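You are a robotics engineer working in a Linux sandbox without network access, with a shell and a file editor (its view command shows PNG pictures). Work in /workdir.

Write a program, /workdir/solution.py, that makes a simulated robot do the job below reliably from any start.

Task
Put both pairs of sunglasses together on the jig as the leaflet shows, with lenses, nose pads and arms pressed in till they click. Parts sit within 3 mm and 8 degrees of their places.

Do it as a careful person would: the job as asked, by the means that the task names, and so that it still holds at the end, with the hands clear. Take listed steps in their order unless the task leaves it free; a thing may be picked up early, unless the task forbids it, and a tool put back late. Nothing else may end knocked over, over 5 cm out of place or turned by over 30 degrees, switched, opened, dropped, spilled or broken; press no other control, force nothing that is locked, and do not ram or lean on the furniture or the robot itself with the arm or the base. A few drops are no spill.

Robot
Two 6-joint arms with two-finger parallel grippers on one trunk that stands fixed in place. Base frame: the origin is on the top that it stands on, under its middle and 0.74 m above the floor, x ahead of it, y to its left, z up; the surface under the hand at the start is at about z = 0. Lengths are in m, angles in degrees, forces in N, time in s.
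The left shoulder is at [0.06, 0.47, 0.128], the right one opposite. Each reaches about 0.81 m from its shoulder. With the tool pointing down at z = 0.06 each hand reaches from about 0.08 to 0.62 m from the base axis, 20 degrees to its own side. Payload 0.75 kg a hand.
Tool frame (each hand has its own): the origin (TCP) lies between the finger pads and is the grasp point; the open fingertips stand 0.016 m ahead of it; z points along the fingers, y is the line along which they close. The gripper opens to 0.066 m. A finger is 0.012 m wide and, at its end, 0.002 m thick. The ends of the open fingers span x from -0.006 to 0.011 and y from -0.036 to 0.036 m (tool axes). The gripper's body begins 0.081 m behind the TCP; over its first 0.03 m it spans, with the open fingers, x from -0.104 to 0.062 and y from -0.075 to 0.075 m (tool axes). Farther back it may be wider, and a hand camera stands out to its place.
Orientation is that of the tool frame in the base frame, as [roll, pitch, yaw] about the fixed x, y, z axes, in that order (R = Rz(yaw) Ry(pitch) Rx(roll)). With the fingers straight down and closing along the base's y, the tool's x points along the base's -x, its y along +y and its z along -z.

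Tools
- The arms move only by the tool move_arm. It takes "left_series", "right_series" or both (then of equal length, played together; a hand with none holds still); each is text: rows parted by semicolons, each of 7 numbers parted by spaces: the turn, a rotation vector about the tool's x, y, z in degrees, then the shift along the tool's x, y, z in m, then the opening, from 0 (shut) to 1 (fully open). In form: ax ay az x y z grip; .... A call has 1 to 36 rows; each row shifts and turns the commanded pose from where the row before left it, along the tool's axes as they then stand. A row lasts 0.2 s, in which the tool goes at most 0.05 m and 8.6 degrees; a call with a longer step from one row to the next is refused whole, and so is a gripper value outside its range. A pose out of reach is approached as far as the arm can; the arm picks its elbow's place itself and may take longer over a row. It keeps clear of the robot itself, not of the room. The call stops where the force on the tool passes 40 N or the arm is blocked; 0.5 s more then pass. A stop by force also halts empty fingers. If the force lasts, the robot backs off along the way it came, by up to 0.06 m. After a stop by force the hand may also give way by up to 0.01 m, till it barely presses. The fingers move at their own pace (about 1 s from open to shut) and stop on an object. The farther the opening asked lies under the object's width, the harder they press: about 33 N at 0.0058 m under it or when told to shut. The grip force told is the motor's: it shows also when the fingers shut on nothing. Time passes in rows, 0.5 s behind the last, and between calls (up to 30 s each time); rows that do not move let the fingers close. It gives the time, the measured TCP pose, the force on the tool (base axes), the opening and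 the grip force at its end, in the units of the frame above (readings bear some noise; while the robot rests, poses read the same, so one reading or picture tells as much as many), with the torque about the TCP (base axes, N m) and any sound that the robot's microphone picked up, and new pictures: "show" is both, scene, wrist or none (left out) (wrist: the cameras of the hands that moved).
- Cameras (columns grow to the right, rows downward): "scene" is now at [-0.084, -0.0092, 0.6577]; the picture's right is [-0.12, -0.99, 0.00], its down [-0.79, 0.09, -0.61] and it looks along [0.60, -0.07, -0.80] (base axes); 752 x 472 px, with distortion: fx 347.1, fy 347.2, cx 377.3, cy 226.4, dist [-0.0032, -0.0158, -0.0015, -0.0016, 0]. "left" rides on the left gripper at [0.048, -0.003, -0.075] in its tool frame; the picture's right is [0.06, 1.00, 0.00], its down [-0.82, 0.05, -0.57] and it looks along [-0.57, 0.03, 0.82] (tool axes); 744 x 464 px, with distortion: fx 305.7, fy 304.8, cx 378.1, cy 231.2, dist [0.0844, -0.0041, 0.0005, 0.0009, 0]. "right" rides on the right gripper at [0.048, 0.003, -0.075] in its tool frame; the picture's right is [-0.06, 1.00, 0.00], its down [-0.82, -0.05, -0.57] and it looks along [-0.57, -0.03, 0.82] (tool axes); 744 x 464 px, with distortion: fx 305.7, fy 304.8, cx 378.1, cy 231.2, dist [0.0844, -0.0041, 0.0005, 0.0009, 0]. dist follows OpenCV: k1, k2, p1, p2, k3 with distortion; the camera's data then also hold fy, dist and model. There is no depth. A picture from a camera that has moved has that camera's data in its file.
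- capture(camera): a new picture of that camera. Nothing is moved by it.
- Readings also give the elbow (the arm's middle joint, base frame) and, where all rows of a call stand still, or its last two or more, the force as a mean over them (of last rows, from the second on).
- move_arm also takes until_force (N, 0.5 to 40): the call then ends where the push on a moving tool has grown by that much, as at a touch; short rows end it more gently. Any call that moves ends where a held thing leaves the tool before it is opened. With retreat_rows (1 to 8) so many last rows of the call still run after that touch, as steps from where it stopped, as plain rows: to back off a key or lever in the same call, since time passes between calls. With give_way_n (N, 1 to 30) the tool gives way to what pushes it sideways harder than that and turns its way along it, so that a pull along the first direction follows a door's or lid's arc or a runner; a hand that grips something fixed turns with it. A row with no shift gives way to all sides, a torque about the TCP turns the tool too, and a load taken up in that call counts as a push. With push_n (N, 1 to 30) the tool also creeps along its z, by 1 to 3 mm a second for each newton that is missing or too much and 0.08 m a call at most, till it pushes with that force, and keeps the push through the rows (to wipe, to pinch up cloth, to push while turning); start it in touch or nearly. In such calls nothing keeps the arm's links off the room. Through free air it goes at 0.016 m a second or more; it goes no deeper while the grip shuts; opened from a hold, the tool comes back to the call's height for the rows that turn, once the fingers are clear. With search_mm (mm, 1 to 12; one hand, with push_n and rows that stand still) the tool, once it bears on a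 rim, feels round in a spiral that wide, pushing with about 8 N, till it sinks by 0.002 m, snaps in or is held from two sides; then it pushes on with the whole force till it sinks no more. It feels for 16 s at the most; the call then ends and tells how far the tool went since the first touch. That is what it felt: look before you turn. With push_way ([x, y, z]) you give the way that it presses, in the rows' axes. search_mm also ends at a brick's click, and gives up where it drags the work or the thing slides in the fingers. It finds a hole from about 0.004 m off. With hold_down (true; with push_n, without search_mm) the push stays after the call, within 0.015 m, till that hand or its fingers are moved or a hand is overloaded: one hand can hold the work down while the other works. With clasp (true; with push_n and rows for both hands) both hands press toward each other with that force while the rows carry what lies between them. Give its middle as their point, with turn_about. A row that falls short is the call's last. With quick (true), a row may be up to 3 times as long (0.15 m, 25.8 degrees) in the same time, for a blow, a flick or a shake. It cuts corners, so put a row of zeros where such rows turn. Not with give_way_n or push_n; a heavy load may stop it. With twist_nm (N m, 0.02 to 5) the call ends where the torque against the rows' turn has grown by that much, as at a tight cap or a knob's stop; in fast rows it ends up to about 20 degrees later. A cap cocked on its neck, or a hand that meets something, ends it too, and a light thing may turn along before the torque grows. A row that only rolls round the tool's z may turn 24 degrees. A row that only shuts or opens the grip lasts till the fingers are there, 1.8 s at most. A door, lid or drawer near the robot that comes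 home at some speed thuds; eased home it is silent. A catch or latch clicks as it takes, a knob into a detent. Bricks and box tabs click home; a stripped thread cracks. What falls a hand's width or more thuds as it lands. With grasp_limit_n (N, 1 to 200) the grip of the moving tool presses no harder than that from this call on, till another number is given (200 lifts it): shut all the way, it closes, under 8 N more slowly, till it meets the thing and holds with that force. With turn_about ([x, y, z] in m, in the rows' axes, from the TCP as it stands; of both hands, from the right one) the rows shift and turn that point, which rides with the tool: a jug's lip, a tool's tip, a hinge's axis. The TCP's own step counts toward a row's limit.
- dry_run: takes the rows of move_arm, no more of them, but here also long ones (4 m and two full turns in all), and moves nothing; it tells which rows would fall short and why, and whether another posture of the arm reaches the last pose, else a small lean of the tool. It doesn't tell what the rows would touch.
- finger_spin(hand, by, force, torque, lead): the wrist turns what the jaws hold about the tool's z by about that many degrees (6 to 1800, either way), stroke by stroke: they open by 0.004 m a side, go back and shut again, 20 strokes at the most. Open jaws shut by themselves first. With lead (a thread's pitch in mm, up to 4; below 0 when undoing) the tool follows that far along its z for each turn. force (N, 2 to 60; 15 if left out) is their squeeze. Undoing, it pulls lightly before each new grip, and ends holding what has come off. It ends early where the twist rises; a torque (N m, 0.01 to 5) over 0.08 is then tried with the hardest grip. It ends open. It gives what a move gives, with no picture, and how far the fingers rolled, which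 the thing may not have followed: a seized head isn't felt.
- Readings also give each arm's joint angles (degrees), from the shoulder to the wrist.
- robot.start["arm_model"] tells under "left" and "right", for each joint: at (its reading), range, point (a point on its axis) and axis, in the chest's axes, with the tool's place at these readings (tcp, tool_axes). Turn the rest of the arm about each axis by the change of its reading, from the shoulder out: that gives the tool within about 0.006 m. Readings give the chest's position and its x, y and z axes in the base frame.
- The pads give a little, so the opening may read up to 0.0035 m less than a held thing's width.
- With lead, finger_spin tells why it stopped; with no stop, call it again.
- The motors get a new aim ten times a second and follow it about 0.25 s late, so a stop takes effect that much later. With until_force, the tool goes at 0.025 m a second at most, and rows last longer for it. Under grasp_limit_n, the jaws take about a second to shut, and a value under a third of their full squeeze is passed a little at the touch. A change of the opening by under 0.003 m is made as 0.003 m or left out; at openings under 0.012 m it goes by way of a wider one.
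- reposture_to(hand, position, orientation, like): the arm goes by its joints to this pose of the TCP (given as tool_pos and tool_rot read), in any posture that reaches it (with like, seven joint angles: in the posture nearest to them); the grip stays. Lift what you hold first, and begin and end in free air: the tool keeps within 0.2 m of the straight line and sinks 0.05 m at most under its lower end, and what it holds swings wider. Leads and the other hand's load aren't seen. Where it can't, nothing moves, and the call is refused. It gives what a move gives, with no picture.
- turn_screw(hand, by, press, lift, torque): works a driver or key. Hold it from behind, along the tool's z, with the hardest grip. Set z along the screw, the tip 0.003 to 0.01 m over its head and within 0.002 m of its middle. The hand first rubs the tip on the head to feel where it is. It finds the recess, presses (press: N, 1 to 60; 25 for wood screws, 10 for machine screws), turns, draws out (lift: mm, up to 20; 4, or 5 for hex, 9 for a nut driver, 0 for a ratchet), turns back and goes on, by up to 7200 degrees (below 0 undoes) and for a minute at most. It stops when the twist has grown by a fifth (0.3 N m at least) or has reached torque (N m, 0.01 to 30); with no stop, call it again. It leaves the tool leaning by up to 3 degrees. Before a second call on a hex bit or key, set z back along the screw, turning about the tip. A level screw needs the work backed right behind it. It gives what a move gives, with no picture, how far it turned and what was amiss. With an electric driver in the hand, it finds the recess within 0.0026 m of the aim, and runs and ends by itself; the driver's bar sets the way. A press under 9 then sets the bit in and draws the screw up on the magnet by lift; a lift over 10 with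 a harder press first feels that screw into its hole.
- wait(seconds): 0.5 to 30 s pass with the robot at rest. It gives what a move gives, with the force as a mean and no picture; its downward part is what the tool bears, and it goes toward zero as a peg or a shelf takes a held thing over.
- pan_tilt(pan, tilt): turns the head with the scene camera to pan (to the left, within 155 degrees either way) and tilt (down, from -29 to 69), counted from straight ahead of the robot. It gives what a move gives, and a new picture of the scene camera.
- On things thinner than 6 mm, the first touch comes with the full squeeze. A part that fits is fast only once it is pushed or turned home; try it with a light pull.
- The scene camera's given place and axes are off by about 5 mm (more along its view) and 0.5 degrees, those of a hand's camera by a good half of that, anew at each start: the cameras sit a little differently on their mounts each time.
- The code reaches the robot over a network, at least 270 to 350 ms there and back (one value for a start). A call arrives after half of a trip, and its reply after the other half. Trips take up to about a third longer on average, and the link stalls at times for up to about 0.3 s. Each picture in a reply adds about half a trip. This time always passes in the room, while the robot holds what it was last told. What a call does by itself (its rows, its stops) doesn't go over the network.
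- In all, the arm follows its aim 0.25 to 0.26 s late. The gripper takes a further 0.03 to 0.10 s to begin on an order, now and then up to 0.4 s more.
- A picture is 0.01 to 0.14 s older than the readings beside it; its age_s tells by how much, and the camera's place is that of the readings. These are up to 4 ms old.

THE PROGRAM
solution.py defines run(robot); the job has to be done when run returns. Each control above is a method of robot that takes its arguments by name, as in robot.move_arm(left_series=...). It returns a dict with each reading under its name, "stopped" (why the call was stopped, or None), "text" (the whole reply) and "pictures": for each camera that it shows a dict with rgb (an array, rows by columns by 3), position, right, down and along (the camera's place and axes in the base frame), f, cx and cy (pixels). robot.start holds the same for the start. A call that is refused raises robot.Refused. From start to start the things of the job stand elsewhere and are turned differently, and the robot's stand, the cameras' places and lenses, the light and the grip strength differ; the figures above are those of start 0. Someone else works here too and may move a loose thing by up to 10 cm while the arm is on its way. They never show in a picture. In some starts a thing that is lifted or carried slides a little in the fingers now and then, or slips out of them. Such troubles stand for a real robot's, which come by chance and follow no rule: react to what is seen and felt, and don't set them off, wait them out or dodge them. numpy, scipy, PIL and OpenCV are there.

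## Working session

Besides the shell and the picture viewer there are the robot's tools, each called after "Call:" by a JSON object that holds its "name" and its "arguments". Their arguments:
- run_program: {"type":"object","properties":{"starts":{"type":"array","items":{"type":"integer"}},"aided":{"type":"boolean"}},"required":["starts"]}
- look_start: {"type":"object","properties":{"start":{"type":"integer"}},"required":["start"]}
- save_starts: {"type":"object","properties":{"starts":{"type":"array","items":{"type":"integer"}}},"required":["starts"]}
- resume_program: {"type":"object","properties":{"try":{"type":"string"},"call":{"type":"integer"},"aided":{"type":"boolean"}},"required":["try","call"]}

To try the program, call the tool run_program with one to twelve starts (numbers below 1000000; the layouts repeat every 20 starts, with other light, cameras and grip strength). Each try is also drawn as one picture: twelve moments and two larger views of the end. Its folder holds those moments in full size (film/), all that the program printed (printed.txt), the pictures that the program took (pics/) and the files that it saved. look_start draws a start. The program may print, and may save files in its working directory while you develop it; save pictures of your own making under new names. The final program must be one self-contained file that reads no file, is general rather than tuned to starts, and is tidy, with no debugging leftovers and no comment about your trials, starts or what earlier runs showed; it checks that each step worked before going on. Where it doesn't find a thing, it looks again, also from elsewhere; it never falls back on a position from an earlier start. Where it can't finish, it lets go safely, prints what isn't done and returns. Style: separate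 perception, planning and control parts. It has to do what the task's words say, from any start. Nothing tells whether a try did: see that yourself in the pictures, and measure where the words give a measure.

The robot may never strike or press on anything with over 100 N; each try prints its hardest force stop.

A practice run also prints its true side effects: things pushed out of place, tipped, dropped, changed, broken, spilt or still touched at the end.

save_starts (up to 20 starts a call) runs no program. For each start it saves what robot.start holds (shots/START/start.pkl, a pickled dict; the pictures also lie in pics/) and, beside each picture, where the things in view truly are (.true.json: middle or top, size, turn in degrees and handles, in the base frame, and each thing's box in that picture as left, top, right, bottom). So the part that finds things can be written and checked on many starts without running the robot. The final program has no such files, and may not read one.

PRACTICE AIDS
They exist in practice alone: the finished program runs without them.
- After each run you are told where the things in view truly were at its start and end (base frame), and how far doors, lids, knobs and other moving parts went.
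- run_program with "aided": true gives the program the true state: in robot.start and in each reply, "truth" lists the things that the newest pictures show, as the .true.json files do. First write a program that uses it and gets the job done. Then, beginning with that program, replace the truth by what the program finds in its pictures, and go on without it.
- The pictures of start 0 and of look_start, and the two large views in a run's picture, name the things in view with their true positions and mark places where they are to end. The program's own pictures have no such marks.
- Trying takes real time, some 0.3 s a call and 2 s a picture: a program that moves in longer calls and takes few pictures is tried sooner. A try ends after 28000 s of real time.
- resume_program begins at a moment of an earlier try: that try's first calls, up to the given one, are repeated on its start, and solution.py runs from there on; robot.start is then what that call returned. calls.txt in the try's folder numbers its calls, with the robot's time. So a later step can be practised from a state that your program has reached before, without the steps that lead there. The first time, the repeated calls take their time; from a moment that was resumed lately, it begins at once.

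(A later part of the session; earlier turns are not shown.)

```bash
cd /workdir/src; wc -l *.py; cat ../mk.sh mk.sh 2>/dev/null; cat a_geometry.py b_shapes.py
```

```text
   81 a_geometry.py
  239 b_shapes.py
  193 c_perception.py
  191 d_control.py
   12 dev.py
   15 devrun.py
  144 e_planning.py
   36 exp.py
  269 f_job.py
 1180 total
cd /workdir/src && cat a_geometry.py b_shapes.py c_perception.py d_control.py e_planning.py f_job.py devrun.py ${1:-/dev/null} > ../solution.py
"""Puts two pairs of sunglasses together on the jig, in the leaflet's order.

Lengths are in mm and angles in degrees, except in the calls to the robot. A pose is a 4 x 4 matrix.
The parts of this file: geometry, shapes, perception, control, planning, the job.
"""
import cv2
import numpy as np
from scipy.spatial import ConvexHull
from scipy.spatial.transform import Rotation

# ======================================================================================================
# Geometry
# ======================================================================================================

UP = np.array([0.0, 0.0, 1.0])


def pose(axes=np.eye(3), place=(0, 0, 0)):
    matrix = np.eye(4)
    matrix[:3, :3], matrix[:3, 3] = axes, place
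    return matrix


def shift(x=0.0, y=0.0, z=0.0):
    return pose(place=(x, y, z))


def turn(x=0.0, y=0.0, z=0.0):
    """The turn by a rotation vector."""
    return pose(Rotation.from_rotvec([x, y, z], degrees=True).as_matrix())


def step(six):
    """The pose that six numbers stand for: a shift, then a rotation vector."""
    return shift(*six[:3]) @ turn(*six[3:])


def six(matrix):
    return np.r_[matrix[:3, 3], Rotation.from_matrix(matrix[:3, :3]).as_rotvec(degrees=True)]


def inv(matrix):
    return pose(matrix[:3, :3].T, -matrix[:3, :3].T @ matrix[:3, 3])


def apply(matrix, points):
    return np.asarray(points, float) @ matrix[:3, :3].T + matrix[:3, 3]


def unit(vectors):
    return vectors / np.maximum(np.linalg.norm(vectors, axis=-1, keepdims=True), 1e-12)


def gap(start, end):
    """The shift and the turn, in the outer frame's axes, that lead from one pose to another."""
    return six(pose(end[:3, :3] @ start[:3, :3].T, end[:3, 3] - start[:3, 3]))


def moved(start, by):
    """A pose shifted, and turned about its own origin, in the outer frame's axes."""
    return pose(turn(*by[3:])[:3, :3] @ start[:3, :3], start[:3, 3] + by[:3])


def heading(matrix):
    return np.degrees(np.arctan2(matrix[1, 0], matrix[0, 0]))


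def tilt(matrix):
    return np.degrees(np.arccos(np.clip(matrix[2, 2], -1, 1)))


def fingers_down(yaw=0.0, pitch=0.0):
    """The tool pointing down, its camera facing along yaw; pitch leans the fingertips that way."""
    return turn(z=yaw) @ turn(y=180 - pitch)


def facing(tool):
    """The yaw of a tool that points down."""
    return np.degrees(np.arctan2(-tool[0, 1], tool[1, 1]))


# ======================================================================================================
# Shapes: what the things look like. In each frame x points away from the robot, y left and z up.
# ======================================================================================================

HOLLOW = -1.0


class Shape:
    """Points on a thing's edges, and the upright prisms that can hide them."""

    def __init__(self):
        self.points, self.along, self.side_a, self.side_b, self.rounding = (np.zeros((0, 3)) for _ in range(5))
        self.prisms = []

    def edge(self, *values):
        """Adds points, the edge's direction, the normals of its two faces and its radius (below 0: a hollow edge)."""
        for name, value in zip(("points", "along", "side_a", "side_b", "rounding"), values):
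            setattr(self, name, np.vstack([getattr(self, name), np.broadcast_to(value, values[0].shape)]))

    def line(self, start, end, side_a, side_b, spacing=2.0, rounding=0.0):
        start, end = np.array(start, float), np.array(end, float)
        count = max(3, int(np.linalg.norm(end - start) / spacing))
        share = (np.arange(count)[:, None] + 1.0) / (count + 1)
        self.edge(start + share * (end - start), unit(end - start), side_a, side_b, rounding)

    def circle(self, x, y, z, radius, facing=1, outer=1, rounding=0.0, count=56):
        angle = (np.arange(count) + 0.5) * 2 * np.pi / count
        out = np.c_[np.cos(angle), np.sin(angle), 0 * angle]
        self.edge([x, y, z] + radius * out, np.cross(UP, out), outer * out, facing * UP, rounding)

    def outline(self, corners, z, facing=1, outer=1, spacing=2.0, rounding=0.0):
        """Level edges between corners that run counterclockwise."""
        for start, end in zip(corners[:-1], corners[1:]):
            out = np.cross(unit(np.r_[np.subtract(end, start), 0]), UP)
            self.line((*start, z), (*end, z), outer * out, facing * UP, spacing, rounding)

    def box(self, x, y, half_x, half_y, low, high, spacing=2.0, rounding=0.0, stands=True):
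        corners = rectangle(x, y, half_x, half_y)
        self.outline(corners, high, spacing=spacing, rounding=rounding)
        self.outline(corners, low, 1 if stands else -1, spacing=spacing, rounding=HOLLOW if stands else rounding)
        for cx, cy in corners[:4]:
            self.line((cx, cy, low), (cx, cy, high), [np.sign(cx - x), 0, 0], [0, np.sign(cy - y), 0], spacing, rounding)
        self.block(x, y, half_x, half_y, low, high)

    def block(self, x, y, half_x, half_y, low, high):
        self.prisms.append(("block", np.array([x, y, low]), high - low, half_x, half_y))

    def ring(self, x, y, inner, outer, low, high):
        self.prisms.append(("ring", np.array([x, y, low]), high - low, inner, outer))

    def add(self, other, place=(0, 0, 0)):
        self.edge(other.points + place, other.along, other.side_a, other.side_b, other.rounding)
        return self.behind(other, place)

    def behind(self, other, place):
        """Lets another shape hide this one."""
        self.prisms += [(kind, foot + place, *size) for kind, foot, *size in other.prisms]
        return self

    def contour(self, eye):
        """Where the edges seem to lie from this place, which on a rounded one depends on the line of sight."""
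        sight, both = unit(eye - self.points), self.side_a + self.side_b
        grazing = unit(np.cross(self.along, sight))
        grazing *= np.sign((grazing * both).sum(1))[:, None]
        in_full_view = np.minimum((sight * self.side_a).sum(1), (sight * self.side_b).sum(1)) > 0
        return self.points + np.maximum(self.rounding, 0) * (np.where(in_full_view[:, None], unit(both), grazing) - both)

    def seen_from(self, eye):
        """Which edge points show clearly from this place."""
        sight = unit(eye - self.points)
        a, b = (sight * self.side_a).sum(1), (sight * self.side_b).sum(1)
        less, more = np.minimum(a, b), np.maximum(a, b)
        seen = np.where(self.rounding[:, 0] < 0, less > 0.15, (more > 0.12) & ((less < 0) | (less > 0.3)))
        rise = np.where(np.abs(sight[:, 2]) < 1e-3, 1e-3, sight[:, 2])
        for kind, foot, height, u, v in self.prisms:
            levels = foot[2] + np.linspace(0.1, height - 0.1, int(np.clip(height / 1.5, 3, 12)))
            reach = (levels[:, None] - self.points[:, 2]) / rise
            x = self.points[:, 0] + reach * sight[:, 0] - foot[0]
            y = self.points[:, 1] + reach * sight[:, 1] - foot[1]
            if kind == "ring":
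                inside = (x * x + y * y < (v - 0.2) ** 2) & (np.hypot(x, y) > u + 0.2)
            else:
                inside = (np.abs(x) < u - 0.2) & (np.abs(y) < v - 0.2)
            seen &= ~(inside & (reach > 0.3)).any(0)
        return seen

    def hulls(self):
        """Corner points of convex bodies that together cover the thing."""
        angle = np.arange(16) * np.pi / 8
        bodies = []
        for kind, foot, height, u, v in self.prisms:
            base = v * np.c_[np.cos(angle), np.sin(angle)] if kind == "ring" else rectangle(0, 0, u, v)
            bodies.append(foot + [(x, y, z) for x, y in base for z in (0, height)])
        return bodies


def rectangle(x, y, half_x, half_y):
    return [(x + i * half_x, y + j * half_y) for i, j in ((-1, -1), (1, -1), (1, 1), (-1, 1), (-1, -1))]


RIM_Y, RIM_RADIUS, RIM_HEIGHT, LEDGE = 33.5, 27.52, 5.4, 2.5
SOCKET_X, SOCKET_Y, SOCKET_TOP = 13.05, 65.55, 10.55
PEG_X, BRIDGE_TOP = 11.0, 4.9
LENS_RADIUS, LENS_HEIGHT = 22.87, 3.0
PAD_HALF_WIDTH, PAD_HEIGHT = 8.55, 9.7
ARM_HALF_WIDTH, TENON = 2.4, 7.0
NEST_Y, NEST_Z = 85.0, 30.0


def front_shape():
    """The origin lies between the rims' middles, at their underside."""
    shape = Shape()
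    for side in (-1, 1):
        y = side * RIM_Y
        shape.circle(0, y, RIM_HEIGHT, RIM_RADIUS, rounding=0.25)
        shape.circle(0, y, 0, RIM_RADIUS, facing=-1, rounding=0.6)
        shape.circle(0, y, RIM_HEIGHT, 24.37, outer=-1)
        shape.circle(0, y, LEDGE + 0.1, 20.92, outer=-1)
        shape.ring(0, y, 24.37, RIM_RADIUS, 0, RIM_HEIGHT)
        shape.ring(0, y, 20.92, RIM_RADIUS, 0, LEDGE + 0.1)
        shape.box(SOCKET_X, side * SOCKET_Y, 6.3, 4.82, 0, SOCKET_TOP, 1.3, 0.27, stands=False)
        shape.outline(rectangle(SOCKET_X, side * SOCKET_Y, 3.56, 2.06), SOCKET_TOP + 0.01, outer=-1, spacing=1.1)
        shape.block(SOCKET_X, side * 61, 6.25, 3, 0, RIM_HEIGHT)
    shape.outline([(15.7, -8), (15.7, 8)], BRIDGE_TOP, spacing=1.5, rounding=0.25)
    shape.outline([(6.6, 6), (6.6, -6)], BRIDGE_TOP, spacing=1.5, rounding=0.25)
    shape.block(PEG_X, 0, 4.5, 12, 0, BRIDGE_TOP)
    return shape


def lens_shape():
    """The origin is the middle of the underside."""
    shape = Shape()
    shape.circle(0, 0, LENS_HEIGHT, LENS_RADIUS, rounding=1.08, count=80)
    shape.circle(0, 0, 0, LENS_RADIUS, facing=-1, rounding=1.08, count=80)
    shape.ring(0, 0, -1, LENS_RADIUS - 0.3, 0, LENS_HEIGHT)
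    return shape


def pad_shape():
    """The origin is the middle of the body's underside; the legs point toward the robot."""
    shape, w, top, toward = Shape(), PAD_HALF_WIDTH, PAD_HEIGHT, [-1, 0, 0]
    shape.outline([(-15.9, -w), (4.7, -w), (4.7, w), (-15.9, w)], top, spacing=0.9, rounding=0.4)
    shape.line((-4.7, -2.8, 0), (-4.7, 2.8, 0), toward, -UP, 0.9, 0.4)
    shape.block(0, 0, 4.6, w - 0.1, 0.3, top - 0.4)
    for side in (-1, 1):
        shape.line((-4.7, side * 2.9, top), (-15.9, side * 5.7, top - 0.2), [-0.24, -0.97 * side, 0], UP, 0.9, 0.4)
        shape.line((-15.9, side * 5.7, 1.1), (-15.9, side * w, 1.1), toward, -UP, 0.7, 0.4)
        for y, out in ((5.7, -1), (w, 1)):
            shape.line((-15.9, side * y, 1.1), (-15.9, side * y, top), toward, [0, side * out, 0], 1.6, 0.4)
        shape.block(-10.2, side * 7.1, 5.6, 1.35, 1.5, top - 0.6)
    return shape


def arm_shape():
    """The origin is the tip of the tenon; the hook leans toward the robot."""
    shape, across = Shape(), np.array([0, ARM_HALF_WIDTH, 0])
    near = np.array([(-4.6, 0, TENON), (-3.3, 0, 96), (-10.8, 0, 116), (-27.5, 0, 139.4)])
    far = np.array([(4.6, 0, TENON), (3.3, 0, 96), (-3.2, 0, 116), (-18.5, 0, 140)])
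    for corners, facing in ((near, -1), (far, 1)):
        for low, high in zip(corners[:-1], corners[1:]):
            out = facing * unit(np.cross(across, high - low))
            for side in (-1, 1):
                shape.line(low + side * across, high + side * across, out, [0, side, 0], 2.2, 0.2)
        shape.line(corners[0] - across, corners[0] + across, [facing, 0, 0], -UP, 0.5, 0.2)
        shape.line(corners[-1] - across, corners[-1] + across, out, UP, 0.5, 0.2)
    for side in (-1, 1):
        shape.line(near[-1] + side * across, far[-1] + side * across, UP, [0, side, 0], 1.3, 0.2)
    shape.block(0, 0, 3.3, ARM_HALF_WIDTH, TENON + 0.5, 96)
    return shape


def board_shape():
    """The origin is on the table under the board's middle."""
    shape = Shape()
    shape.box(0, 0, 85, 85, 0, 9.7, 4.1, 2.1)
    shape.box(65.2, 0, 12, 59.9, 9.7, 43.5, 3.3, 0.3)
    for side in (-1, 1):
        shape.block(-55, side * RIM_Y, 16, 18, 9.7, 20)
    return shape


def jig_shape():
    """The origin is on the table under the jig's middle."""
    shape = Shape()
    shape.box(0, 0, 50, 170, 0, 18.2, 4.3, 2.5)
    for nest in (-NEST_Y, NEST_Y):
        for side in (-1, 1):
            y = nest + side * RIM_Y
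            shape.circle(0, y, NEST_Z, 24.5)
            shape.circle(0, y, NEST_Z + 1.8, 19.9)
            shape.circle(0, y, 18.2, 24.5, rounding=HOLLOW)
            shape.ring(0, y, -1, 24.5, 18.2, NEST_Z)
            shape.ring(0, y, -1, 19.9, NEST_Z, NEST_Z + 1.8)
            shape.box(SOCKET_X, nest + side * SOCKET_Y, 5.75, 4.5, 18.2, NEST_Z - 0.1, rounding=0.2)
        shape.ring(-10, nest, -1, 4.5, 18.2, 35)
    return shape


TIP_Z = 15.5          # the fingertips, ahead of the TCP
TIP_X = 4.0           # the middle of their ends
TIP_FAR, TIP_NEAR = np.array([-1.0, -0.2, 15.1]), np.array([8.95, 0.1, 15.95])
FAR_EDGE, NEAR_EDGE = np.array([-0.366, 0.102, -1.0]), np.array([0.196, 0.454, -1.0])


def finger_outlines(opening):
    """Each finger's outline as its own camera sees it, in the tool frame, from the far root to the near one."""
    bend = TIP_NEAR + 36 * NEAR_EDGE
    line = np.array([TIP_FAR + 62 * FAR_EDGE, TIP_FAR, TIP_NEAR, bend, bend + [0, 90, 0]]) + [0, opening / 2, 0]
    return line, line * [1, -1, 1]


def fingers_shape(opening):
    shape = Shape()
    for root, far, near, bend, _ in finger_outlines(opening):
        for start, end, spacing in ((far, far + 0.6 * (root - far), 2.5), (far, near, 1), (near, bend, 2.5)):
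            shape.line(start, end, [0.6, 0, -0.8], [-0.6, 0, 0.8], spacing)
    return shape




def finger_bodies(opening):
    """Convex bodies that together cover the fingers in their camera's picture."""
    return [body for root, far, near, bend, beyond in finger_outlines(opening)
            for body in (np.array([root, far, near, bend]), np.array([root, bend, beyond, root + beyond - bend]))]


def hand_boxes(opening):
    """Boxes that cover the hand, as rows of lowest and highest x, y and z in the tool frame."""
    boxes = [(-25, 25, -75, 75, -125, -81), (-104, -55, -25, 25, -140, -96), (-60, -25, -20, 20, -140, -110),
             (25, 62, -13, 13, -88, -60), (-30, 30, -30, 30, -220, -110)]
    for up in range(6, 97, 6):
        far, near = TIP_FAR + up * FAR_EDGE, TIP_NEAR + up * NEAR_EDGE
        for side in (-1, 1):
            ys = sorted(side * (opening / 2 + np.array([0, min(near[1] + 2, 21)])))
            boxes.append((max(far[0], -24), min(near[0], 24), *ys, TIP_Z - up, TIP_Z - up + 6))
    return np.array(boxes, float)
```

```bash
cd /workdir/src; cat c_perception.py d_control.py
```

```text
# ======================================================================================================
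# Perception: poses of known shapes from single pictures
# ======================================================================================================

class Picture:
    """A picture with its lens, the camera's pose and what is known to stand in its way."""

    def __init__(self, data):
        self.rgb = np.asarray(data["rgb"])
        self.smooth = cv2.GaussianBlur(self.rgb.astype(np.float32), (0, 0), 0.7)
        self.focal = np.array([data["f"], data.get("fy", data["f"])], float)
        self.centre = np.array([data["cx"], data["cy"]], float)
        self.dist = np.array(data.get("dist", np.zeros(5)), float)
        axes = Rotation.from_matrix(np.array([data["right"], data["down"], data["along"]], float).T)
        self.pose = pose(axes.as_matrix(), 1000 * np.array(data["position"], float))
        self.size = np.array(self.rgb.shape[1::-1])
        self.blinds = []
        self.directions = edge_directions(self.smooth)

    def pixels(self, points):
        """Where points of the camera's frame show."""
        depth = np.maximum(points[..., 2], 1.0)
        x, y = np.clip(points[..., 0] / depth, -2, 2), np.clip(points[..., 1] / depth, -2, 2)
        k1, k2, p1, p2, k3 = self.dist
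        r = x * x + y * y
        scale = 1 + r * (k1 + r * (k2 + r * k3))
        return self.centre + self.focal * np.stack([x * scale + 2 * p1 * x * y + p2 * (r + 2 * x * x),
                                                    y * scale + p1 * (r + 2 * y * y) + 2 * p2 * x * y], -1)

    def blind(self, corners):
        """Leaves out what lies in line with a convex body, given by its corners in the camera's frame."""
        self.blinds.append(ConvexHull(corners[:, :2] / np.maximum(corners[:, 2:], 5.0)).equations)

    def clear(self, points, margin=4.0):
        """Which points of the camera's frame show in the picture, away from its border and its blinds."""
        pixels = self.pixels(points)
        clear = (points[..., 2] > 15) & ((pixels > margin + 2) & (pixels < self.size - margin - 3)).all(-1)
        flat = points[..., :2] / np.maximum(points[..., 2:], 1.0)
        for sides in self.blinds:
            clear &= (flat @ sides[:, :2].T + sides[:, 2]).max(-1) > margin / self.focal[0]
        return clear

    def colours(self, pixels):
        pixels = pixels.astype(np.float32)
        return cv2.remap(self.smooth, pixels[..., 0], pixels[..., 1], cv2.INTER_CUBIC, None, cv2.BORDER_REPLICATE)

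    def from_above(self, xs, ys, z):
        """The picture laid on a level grid, and which of its cells it shows."""
        points = apply(inv(self.pose), np.stack([*np.meshgrid(xs, ys), np.full((len(ys), len(xs)), z)], -1))
        return self.colours(self.pixels(points)), self.clear(points)


def edge_directions(colours, blur=1.3):
    """The edges' directions as complex numbers of twice their angle, near 1 in size on a clear edge."""
    soft = cv2.GaussianBlur(colours, (0, 0), blur)
    slope = (cv2.Sobel(soft, -1, 1, 0) + 1j * cv2.Sobel(soft, -1, 0, 1)) / 8
    slope = np.take_along_axis(slope, np.abs(slope).argmax(2)[..., None], 2)[..., 0]
    return slope * slope / (np.abs(slope) ** 2 + 4)


def edge_pixels(picture, points, along, in_camera):
    """Where edge points show, and the edges' normals there."""
    pixels = picture.pixels(apply(in_camera, points))
    run = unit(picture.pixels(apply(in_camera, points + 0.1 * along)) - pixels)
    return pixels, np.stack([run[..., 1], -run[..., 0]], -1)


def visible(picture, shape, in_camera):
    eye = inv(in_camera)[:3, 3]
    seen = shape.seen_from(eye) & picture.clear(apply(in_camera, shape.points))
    return shape.contour(eye)[seen], shape.along[seen]


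def nearest_edges(picture, pixels, normals, reach):
    """How far along its normal the likeliest edge lies from each pixel, and how much that counts (0 to 1)."""
    steps = np.arange(-reach - 1, reach + 1.01, 0.25)
    line = pixels[:, None] + steps[None, :, None] * normals[:, None]
    aside = normals[:, None, ::-1] * [-1, 1]
    profile = sum(picture.colours(line + k * aside) for k in (-1, 0, 1)) / 3
    slope, steps = np.linalg.norm(profile[:, 4:] - profile[:, :-4], axis=2), steps[2:-2]
    peak = (slope[:, 1:-1] >= slope[:, :-2]) & (slope[:, 1:-1] > slope[:, 2:])
    merit = slope[:, 1:-1] * peak * np.exp(-0.5 * (steps[1:-1] / (0.8 * reach)) ** 2)
    best, rows = merit.argmax(1) + 1, np.arange(len(pixels))
    before, top, after = slope[rows, best - 1], slope[rows, best], slope[rows, best + 1]
    offset = steps[best] + 0.125 * (before - after) / np.minimum(before - 2 * top + after, -1e-6)
    weight = np.where((merit.max(1) > 0) & (top > 3), np.minimum(top / 15, 1), 0)
    return np.where(weight > 0, offset, 0), weight


class Fit:
    """A shape's pose in the base frame, with the share and the number of its edge points that were found."""

    def __init__(self, where, share=0.0, count=0):
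        self.pose, self.share, self.count = where, share, count


def refine(picture, shape, guess, spread, reaches=(6, 4, 3, 2, 2)):
    """Lays the shape's edges on the picture's. The guess is good to spread: six numbers in its own axes."""
    start = in_camera = inv(picture.pose) @ guess
    trust = (0.5 / np.array(spread, float)) ** 2
    for reach in reaches:
        points, along = visible(picture, shape, in_camera)
        if len(points) < 8:
            return Fit(guess)
        pixels, normals = edge_pixels(picture, points, along, in_camera)
        offset, weight = nearest_edges(picture, pixels, normals, reach)
        found = pixels + offset[:, None] * normals
        for _ in range(4):
            seen = apply(in_camera, points)
            miss = ((picture.pixels(seen) - found) * normals).sum(1)
            pull = np.c_[normals, -(normals * seen[:, :2]).sum(1) / seen[:, 2]] * picture.focal[0] / seen[:, 2:]
            pull = pull @ in_camera[:3, :3]
            slope = np.c_[pull, np.radians(np.cross(points, pull))]
            counts = weight ** 2 / (1 + (miss / (reach / 5)) ** 2)
            change = np.linalg.solve(slope.T @ (slope * counts[:, None]) + np.diag(trust),
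                                     slope.T @ (counts * miss) + trust * six(inv(start) @ in_camera))
            in_camera = in_camera @ step(-change)
    hits = (np.abs(miss) < 0.9) & (weight > 0)
    return Fit(picture.pose @ in_camera, hits.mean(), int(hits.sum()))


def search(picture, shape, guess, changes, sweep, keep=4):
    """The few best poses among changes of the guess, each also swept across the picture by so many pixels."""
    in_camera = inv(picture.pose) @ guess
    points, along = visible(picture, shape, in_camera)
    if len(points) < 8:
        return [guess]
    points, along = points[::1 + len(points) // 300], along[::1 + len(points) // 300]
    slopes = np.pad(picture.directions, sweep + 1)
    offsets = np.arange(-sweep, sweep + 1, 2)
    results = []
    for change in changes:
        pixels, normals = edge_pixels(picture, points, along, in_camera @ change)
        columns, rows = (np.clip(np.round(pixels), 0, picture.size - 1).astype(int) + sweep + 1).T
        wanted = (normals[:, 0] - 1j * normals[:, 1]) ** 2
        score = (slopes[rows + offsets[:, None, None], columns + offsets[None, :, None]] @ wanted).real
        row, column = np.unravel_index(score.argmax(), score.shape)
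        middle = apply(in_camera @ change, points).mean(0)
        across = np.array([offsets[column], offsets[row]]) * middle[2] / picture.focal
        results.append((score.max(), picture.pose @ shift(*across) @ in_camera @ change))
    return [where for _, where in sorted(results, key=lambda result: -result[0])[:keep]]


def best_of(fits):
    return max(fits, key=lambda fit: fit.count * fit.share)


def locate(picture, shape, guess, doubt):
    """The pose of a thing that lies within about doubt mm of the guess."""
    eye = inv(guess) @ picture.pose
    rolls, depths = np.linspace(-1, 1, 5) * min(doubt / 3, 5), np.linspace(-1, 1, 7) * min(doubt, 12)
    changes = [eye @ shift(z=depth) @ turn(z=roll) @ inv(eye) for depth in depths for roll in rolls]
    spread = [doubt] * 3 + [min(doubt / 4, 3)] * 3
    fits = [refine(picture, shape, start, spread, (8, 6, 4, 3, 2, 2))
            for start in search(picture, shape, guess, changes, 2 * int(1.5 * doubt + 2), 6)]
    return best_of(fits + [refine(picture, shape, guess, spread)])


def scan(picture, shape, middle, reach, yaws, keep=6, cell=2.0):
    """The likeliest poses of a thing that lies level, with its origin within reach (x, y) of the middle."""
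    tops = (shape.side_b[:, 2] > 0.99) & (shape.rounding[:, 0] >= 0) & shape.seen_from(1e4 * UP)
    points, normals = shape.points[tops], shape.side_a[tops]
    half = int(np.hypot(*points[:, :2].T).max() / cell) + 2
    xs, ys = (middle[k] + cell * np.arange(-(n := int(reach[k] / cell) + half), n + 1) for k in (0, 1))
    scores = np.zeros((len(yaws), len(ys), len(xs)), np.float32)
    for level in np.unique(np.round(points[:, 2] / 5)):
        chosen = np.round(points[:, 2] / 5) == level
        colours, shown = picture.from_above(xs, ys, middle[2] + points[chosen, 2].mean())
        directions = edge_directions(colours) * shown
        for score, yaw in zip(scores, yaws):
            columns, rows = np.round(apply(turn(z=yaw), points[chosen])[:, :2].T / cell).astype(int) + half
            wanted = np.zeros((2 * half + 1,) * 2, np.complex64)
            wanted[rows, columns] = (apply(turn(z=yaw), normals[chosen]) @ [1, 1j, 0]) ** 2
            score += sum(cv2.filter2D(np.float32(part(directions)), -1, np.float32(part(wanted)))
                         for part in (np.real, np.imag))
    scores, poses = scores[:, half:-half, half:-half], []
    for _ in range(keep):
        k, row, column = np.unravel_index(scores.argmax(), scores.shape)
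        poses.append(shift(xs[column + half], ys[row + half], middle[2]) @ turn(z=yaws[k]))
        scores[max(k - 2, 0):k + 3, max(row - 6, 0):row + 7, max(column - 6, 0):column + 7] = -np.inf
    return poses


def camera_mount(picture, tool, opening):
    """The hand camera's pose in the tool frame, from where the fingers show, and how well they fit."""
    shape = fingers_shape(opening)
    changes = [shift(*(depth * (inv(tool) @ picture.pose)[:3, 2])) for depth in range(-15, 16, 3)]
    fits = [refine(picture, shape, start, [9, 9, 9, 0.3, 0.3, 0.3])
            for start in search(picture, shape, tool, changes, 36)]
    best = max(fits, key=lambda fit: fit.count)
    return inv(best.pose) @ picture.pose, best.share


# ======================================================================================================
# Control: one arm with soft, sticky joints
# ======================================================================================================

FULL_OPENING = 66.0
JOINTS = [0, 1, 3, 4, 5, 6]                                 # base, shoulder, elbow and the three of the wrist
WRIST = np.array([0.0, 0.0, -200.0])
STICTION = np.array([0.18, 0.65, 0.55, 0.25, 0.3, 0.3])     # how far a joint's aim may lead before it slips
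SAG = np.array([0.0, -0.75, -0.35, 0.0, 0.0, 0.0])          # the lead that just bears the arm's weight
CREEP = np.array([0.025, 0.08])                             # the share of its lead that a stuck shoulder or elbow creeps a second
STIFFNESS = np.array([6.3, 6.3, 6.3, 2.0, 2.0, 2.0])        # N m a degree
SHOWN = 1.4                                                 # N m that the force reading shows for a degree of lead


class Trouble(Exception):
    """A step did not go as planned."""


class Linkage:
    """The arm's joints, from the shoulder out."""

    def __init__(self, start, side):
        model = start["arm_model"][side]
        self.at, self.ranges, axes, points = (np.array(model[key], float)[JOINTS] for key in ("at", "range", "axis", "point"))
        self.axes, self.points = unit(axes), 1000 * (points + start["chest position"])
        self.tool = pose(Rotation.from_matrix(np.transpose(model["tool_axes"])).as_matrix(),
                         1000 * np.add(model["tcp"], start["chest position"]))

    def follow(self, joints, point=(0, 0, 0)):
        """The tool's pose, and how a point of it shifts and the tool turns for one degree of each joint."""
        link, ways, pivots = pose(), [], []
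        for axis, pivot, angle in zip(self.axes, self.points, joints - self.at):
            ways.append(link[:3, :3] @ axis)
            pivots.append(apply(link, pivot))
            link = link @ shift(*pivot) @ turn(*axis * angle) @ shift(*-pivot)
        tool = link @ self.tool
        return tool, np.c_[np.radians(np.cross(ways, apply(tool, point) - pivots)), ways].T

    def slack(self, goal):
        """How far the joints stay from the ends of their ranges at a goal with the fingers down."""
        x, y = goal[:2, 3] - self.points[0, :2]
        base = np.degrees(np.arctan2(y, x))
        joints = np.array([base * self.axes[0, 2], 10, 80, 0, 90, (base - facing(goal)) * self.axes[0, 2]])
        for _ in range(12):
            tool, jacobian = self.follow(joints)
            change = np.linalg.solve(jacobian, gap(tool, goal))
            if np.abs(change).max() < 1:
                return np.minimum(joints - self.ranges[:, 0], self.ranges[:, 1] - joints).min()
            joints = joints + change / max(np.abs(change).max() / 25, 1)
        return -30.0


class Hand:
    """Keeps track of the aim that the motors were given, and steers by the lead of that aim, joint by joint."""

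    def __init__(self, robot, side):
        self.robot, self.side = robot, side
        self.linkage = Linkage(robot.start, side)
        self.clicks = 0
        self.take(robot.start)
        self.aim, self.grip = self.pose, self.opening
        self.mount = None
        self.rest = SAG.copy()

    def take(self, reply):
        def reading(name):
            return np.array(reply[f"{self.side}_{name}"], float)
        self.reply = reply
        axes = Rotation.from_euler("xyz", reading("tool_rot"), degrees=True).as_matrix()
        self.pose = pose(axes, 1000 * reading("tool_pos"))
        self.opening = 1000 * float(reading("width"))
        self.force = reading("mean force" if f"{self.side}_mean force" in reply else "contact_force")
        self.joints = reading("joint angles")
        heard = " ".join(line for line in reply["text"].splitlines() if line.startswith("heard"))
        self.clicks += "snap" in heard or "click" in heard
        if extra(self) or reply['stopped']: say('!!', reply['time_s'], reply['stopped'], extra(self))  #dev

    def jacobian(self, point=(0, 0, 0)):
        return self.linkage.follow(self.joints[JOINTS], point)[1]

    def lead_now(self):
        return np.linalg.solve(self.jacobian(), gap(self.pose, self.aim))

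    def strain(self):
        """The lead of the three big joints beyond their rest, as their motors' torques show it."""
        return -np.degrees(self.jacobian(WRIST)[:3, :3].T @ self.force) / 1000 / SHOWN

    def send(self, aims, **options):
        """Leads the aim through these poses, one a row."""
        for first in range(0, len(aims), 36):
            rows, last = [], None
            for aim in aims[first:first + 36]:
                change = np.zeros(6) if aim is last else six(inv(self.aim) @ aim)
                change, last = np.r_[np.round(change[:3], 1), np.round(change[3:], 2)], aim
                self.aim = self.aim @ step(change)
                rows.append("%.2f %.2f %.2f %.4f %.4f %.4f %.3f"
                            % (*change[3:], *change[:3] / 1000, self.grip / FULL_OPENING))
            self.take(self.robot.move_arm(**{self.side + "_series": "; ".join(rows)}, **options))
            if self.reply["stopped"] or "out of reach" in self.reply["text"]:
                self.aim = self.pose
                raise Trouble(self.reply["stopped"] or "a pose is out of reach")

    def glide(self, *aims, pace=30.0, hold=0):
        """Straight lines through the aims, at pace mm a row, with a pause at each corner."""
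        path, start = [], self.aim
        for aim in aims:
            way = gap(start, aim)
            count = int(max(np.linalg.norm(way[:3]) / pace, np.linalg.norm(way[3:]) / 7)) + 1
            path += path[-1:] + [moved(start, way * (k + 1) / count) for k in range(count)]
            start = aim
        self.send(path + path[-1:] * hold)

    def move(self, *goals, **options):
        """Straight lines through the goals, allowing for the arm's sag."""
        sag = self.jacobian() @ self.rest
        self.glide(*[moved(goal, sag) for goal in goals], **options)

    def renew_aim(self):
        """In free air, gives the aim outright, so that it is known for certain again."""
        self.aim = moved(self.pose, self.jacobian() @ self.rest)
        angles = Rotation.from_matrix(self.aim[:3, :3]).as_euler("xyz", degrees=True)
        self.take(self.robot.reposture_to(hand=self.side, position=list(self.aim[:3, 3] / 1000),
                                          orientation=list(angles), like=list(self.joints)))

    def set_grip(self, opening):
        self.grip = opening
        self.send([self.aim] * 2)

    def lead(self, lead, hold=3):
        """Sets each joint's aim so far beyond where it would rest."""
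        self.glide(moved(self.pose, self.jacobian() @ (self.rest + lead)), hold=hold)

    def relax(self):
        self.lead(np.zeros(6), hold=0)

    def miss(self, goal, point):
        """Where the shoulder alone would bring a point of the tool beside its place at the goal, and its height."""
        sink = self.jacobian(point)[:3, 1]
        miss = apply(goal, point) - apply(self.pose, point)
        return (miss - sink * miss[2] / sink[2])[:2], -miss[2]

    def settle(self, goal, point, across, above, rounds=14):
        """Brings a point of the tool over its place at the goal: within across, at a height in the range above."""
        t0 = self.reply['time_s']  #dev
        lead = np.zeros(6)
        for count in range(rounds):
            aside, height = self.miss(goal, point)
            if np.linalg.norm(aside) < across and above[0] <= height <= above[1]:
                break
            jacobian = self.jacobian(point)
            miss = np.r_[aside, 0] + jacobian[:3, 1] / jacobian[2, 1] * (np.mean(above) - height)
            wrist = np.linalg.solve(jacobian, np.r_[miss, gap(self.pose, goal)[3:]])[3:]
            wrist = np.where(np.abs(wrist) > 0.6, wrist, 0)
            need = np.r_[np.linalg.solve(jacobian[:3, :3], miss - jacobian[:3, 3:] @ wrist), wrist]
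            reach = np.abs(need[:3]) * np.linalg.norm(jacobian[:3, :3], axis=0)
            need[:3] *= reach > [0.4 * across, 0.3 * (above[1] - above[0]), 0.4 * across]
            lead, seconds = self.lead_for(need, lead)
            self.lead(lead, max(3, int((seconds - 1) / 0.2)))
            self.rest[1:3] += 0.25 * (self.lead_now()[:3] - self.strain() - self.rest[:3])[1:]
            self.rest = np.clip(self.rest, SAG - 1, SAG + 1)
        aside, height = self.miss(goal, point)
        say('   settle', count, '%.0fs' % (self.reply['time_s'] - t0), aside, '%.2f' % height, gap(self.pose, goal)[3:], self.rest[1:3])  #dev
        return np.linalg.norm(aside)

    def lead_for(self, need, last):
        """The leads that turn the joints as needed, and for how long: big steps by slipping, small ones by creeping."""
        slips = np.abs(need) > [0, 0.2, 0.15, 0, 0, 0]
        lead = np.where(slips, np.abs(need) + STICTION * [0.7, 0.75, 0.6, 0.6, 0.6, 0.6], 0)
        creep, most = np.abs(need[1:3]) / CREEP, 0.65 * STICTION[1:3]
        seconds = 0 if slips[1:].any() else np.clip((creep / most).max(), 1.5, 5)
        lead[1:3] = np.where(slips[1:3], lead[1:3], np.minimum(creep / max(seconds, 1.5), most))
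        lead[1] += 0.45 * (slips[1] and need[1] < 0)
        if need[0] * last[0] > 0:
            lead[0] = max(lead[0], min(abs(self.lead_now()[0]), 2 * STICTION[0]) + abs(need[0]))
        return np.sign(need) * lead, seconds

    def bear(self, point, force):
        """Has a point of the tool push with this force, or come nearer to what it is to push on."""
        lead = np.degrees(self.jacobian(point)[:3].T @ force) / 1000 / STIFFNESS
        self.lead(lead + [0, 0.55, 0, 0, 0, 0])

    def picture(self):
        self.send([self.aim] * 2, show="wrist")
        picture = Picture(self.reply["pictures"][self.side])
        if self.mount is not None:
            picture.pose = self.pose @ self.mount
            for body in finger_bodies(self.opening):
                picture.blind(apply(inv(self.mount), body))
        return picture
```

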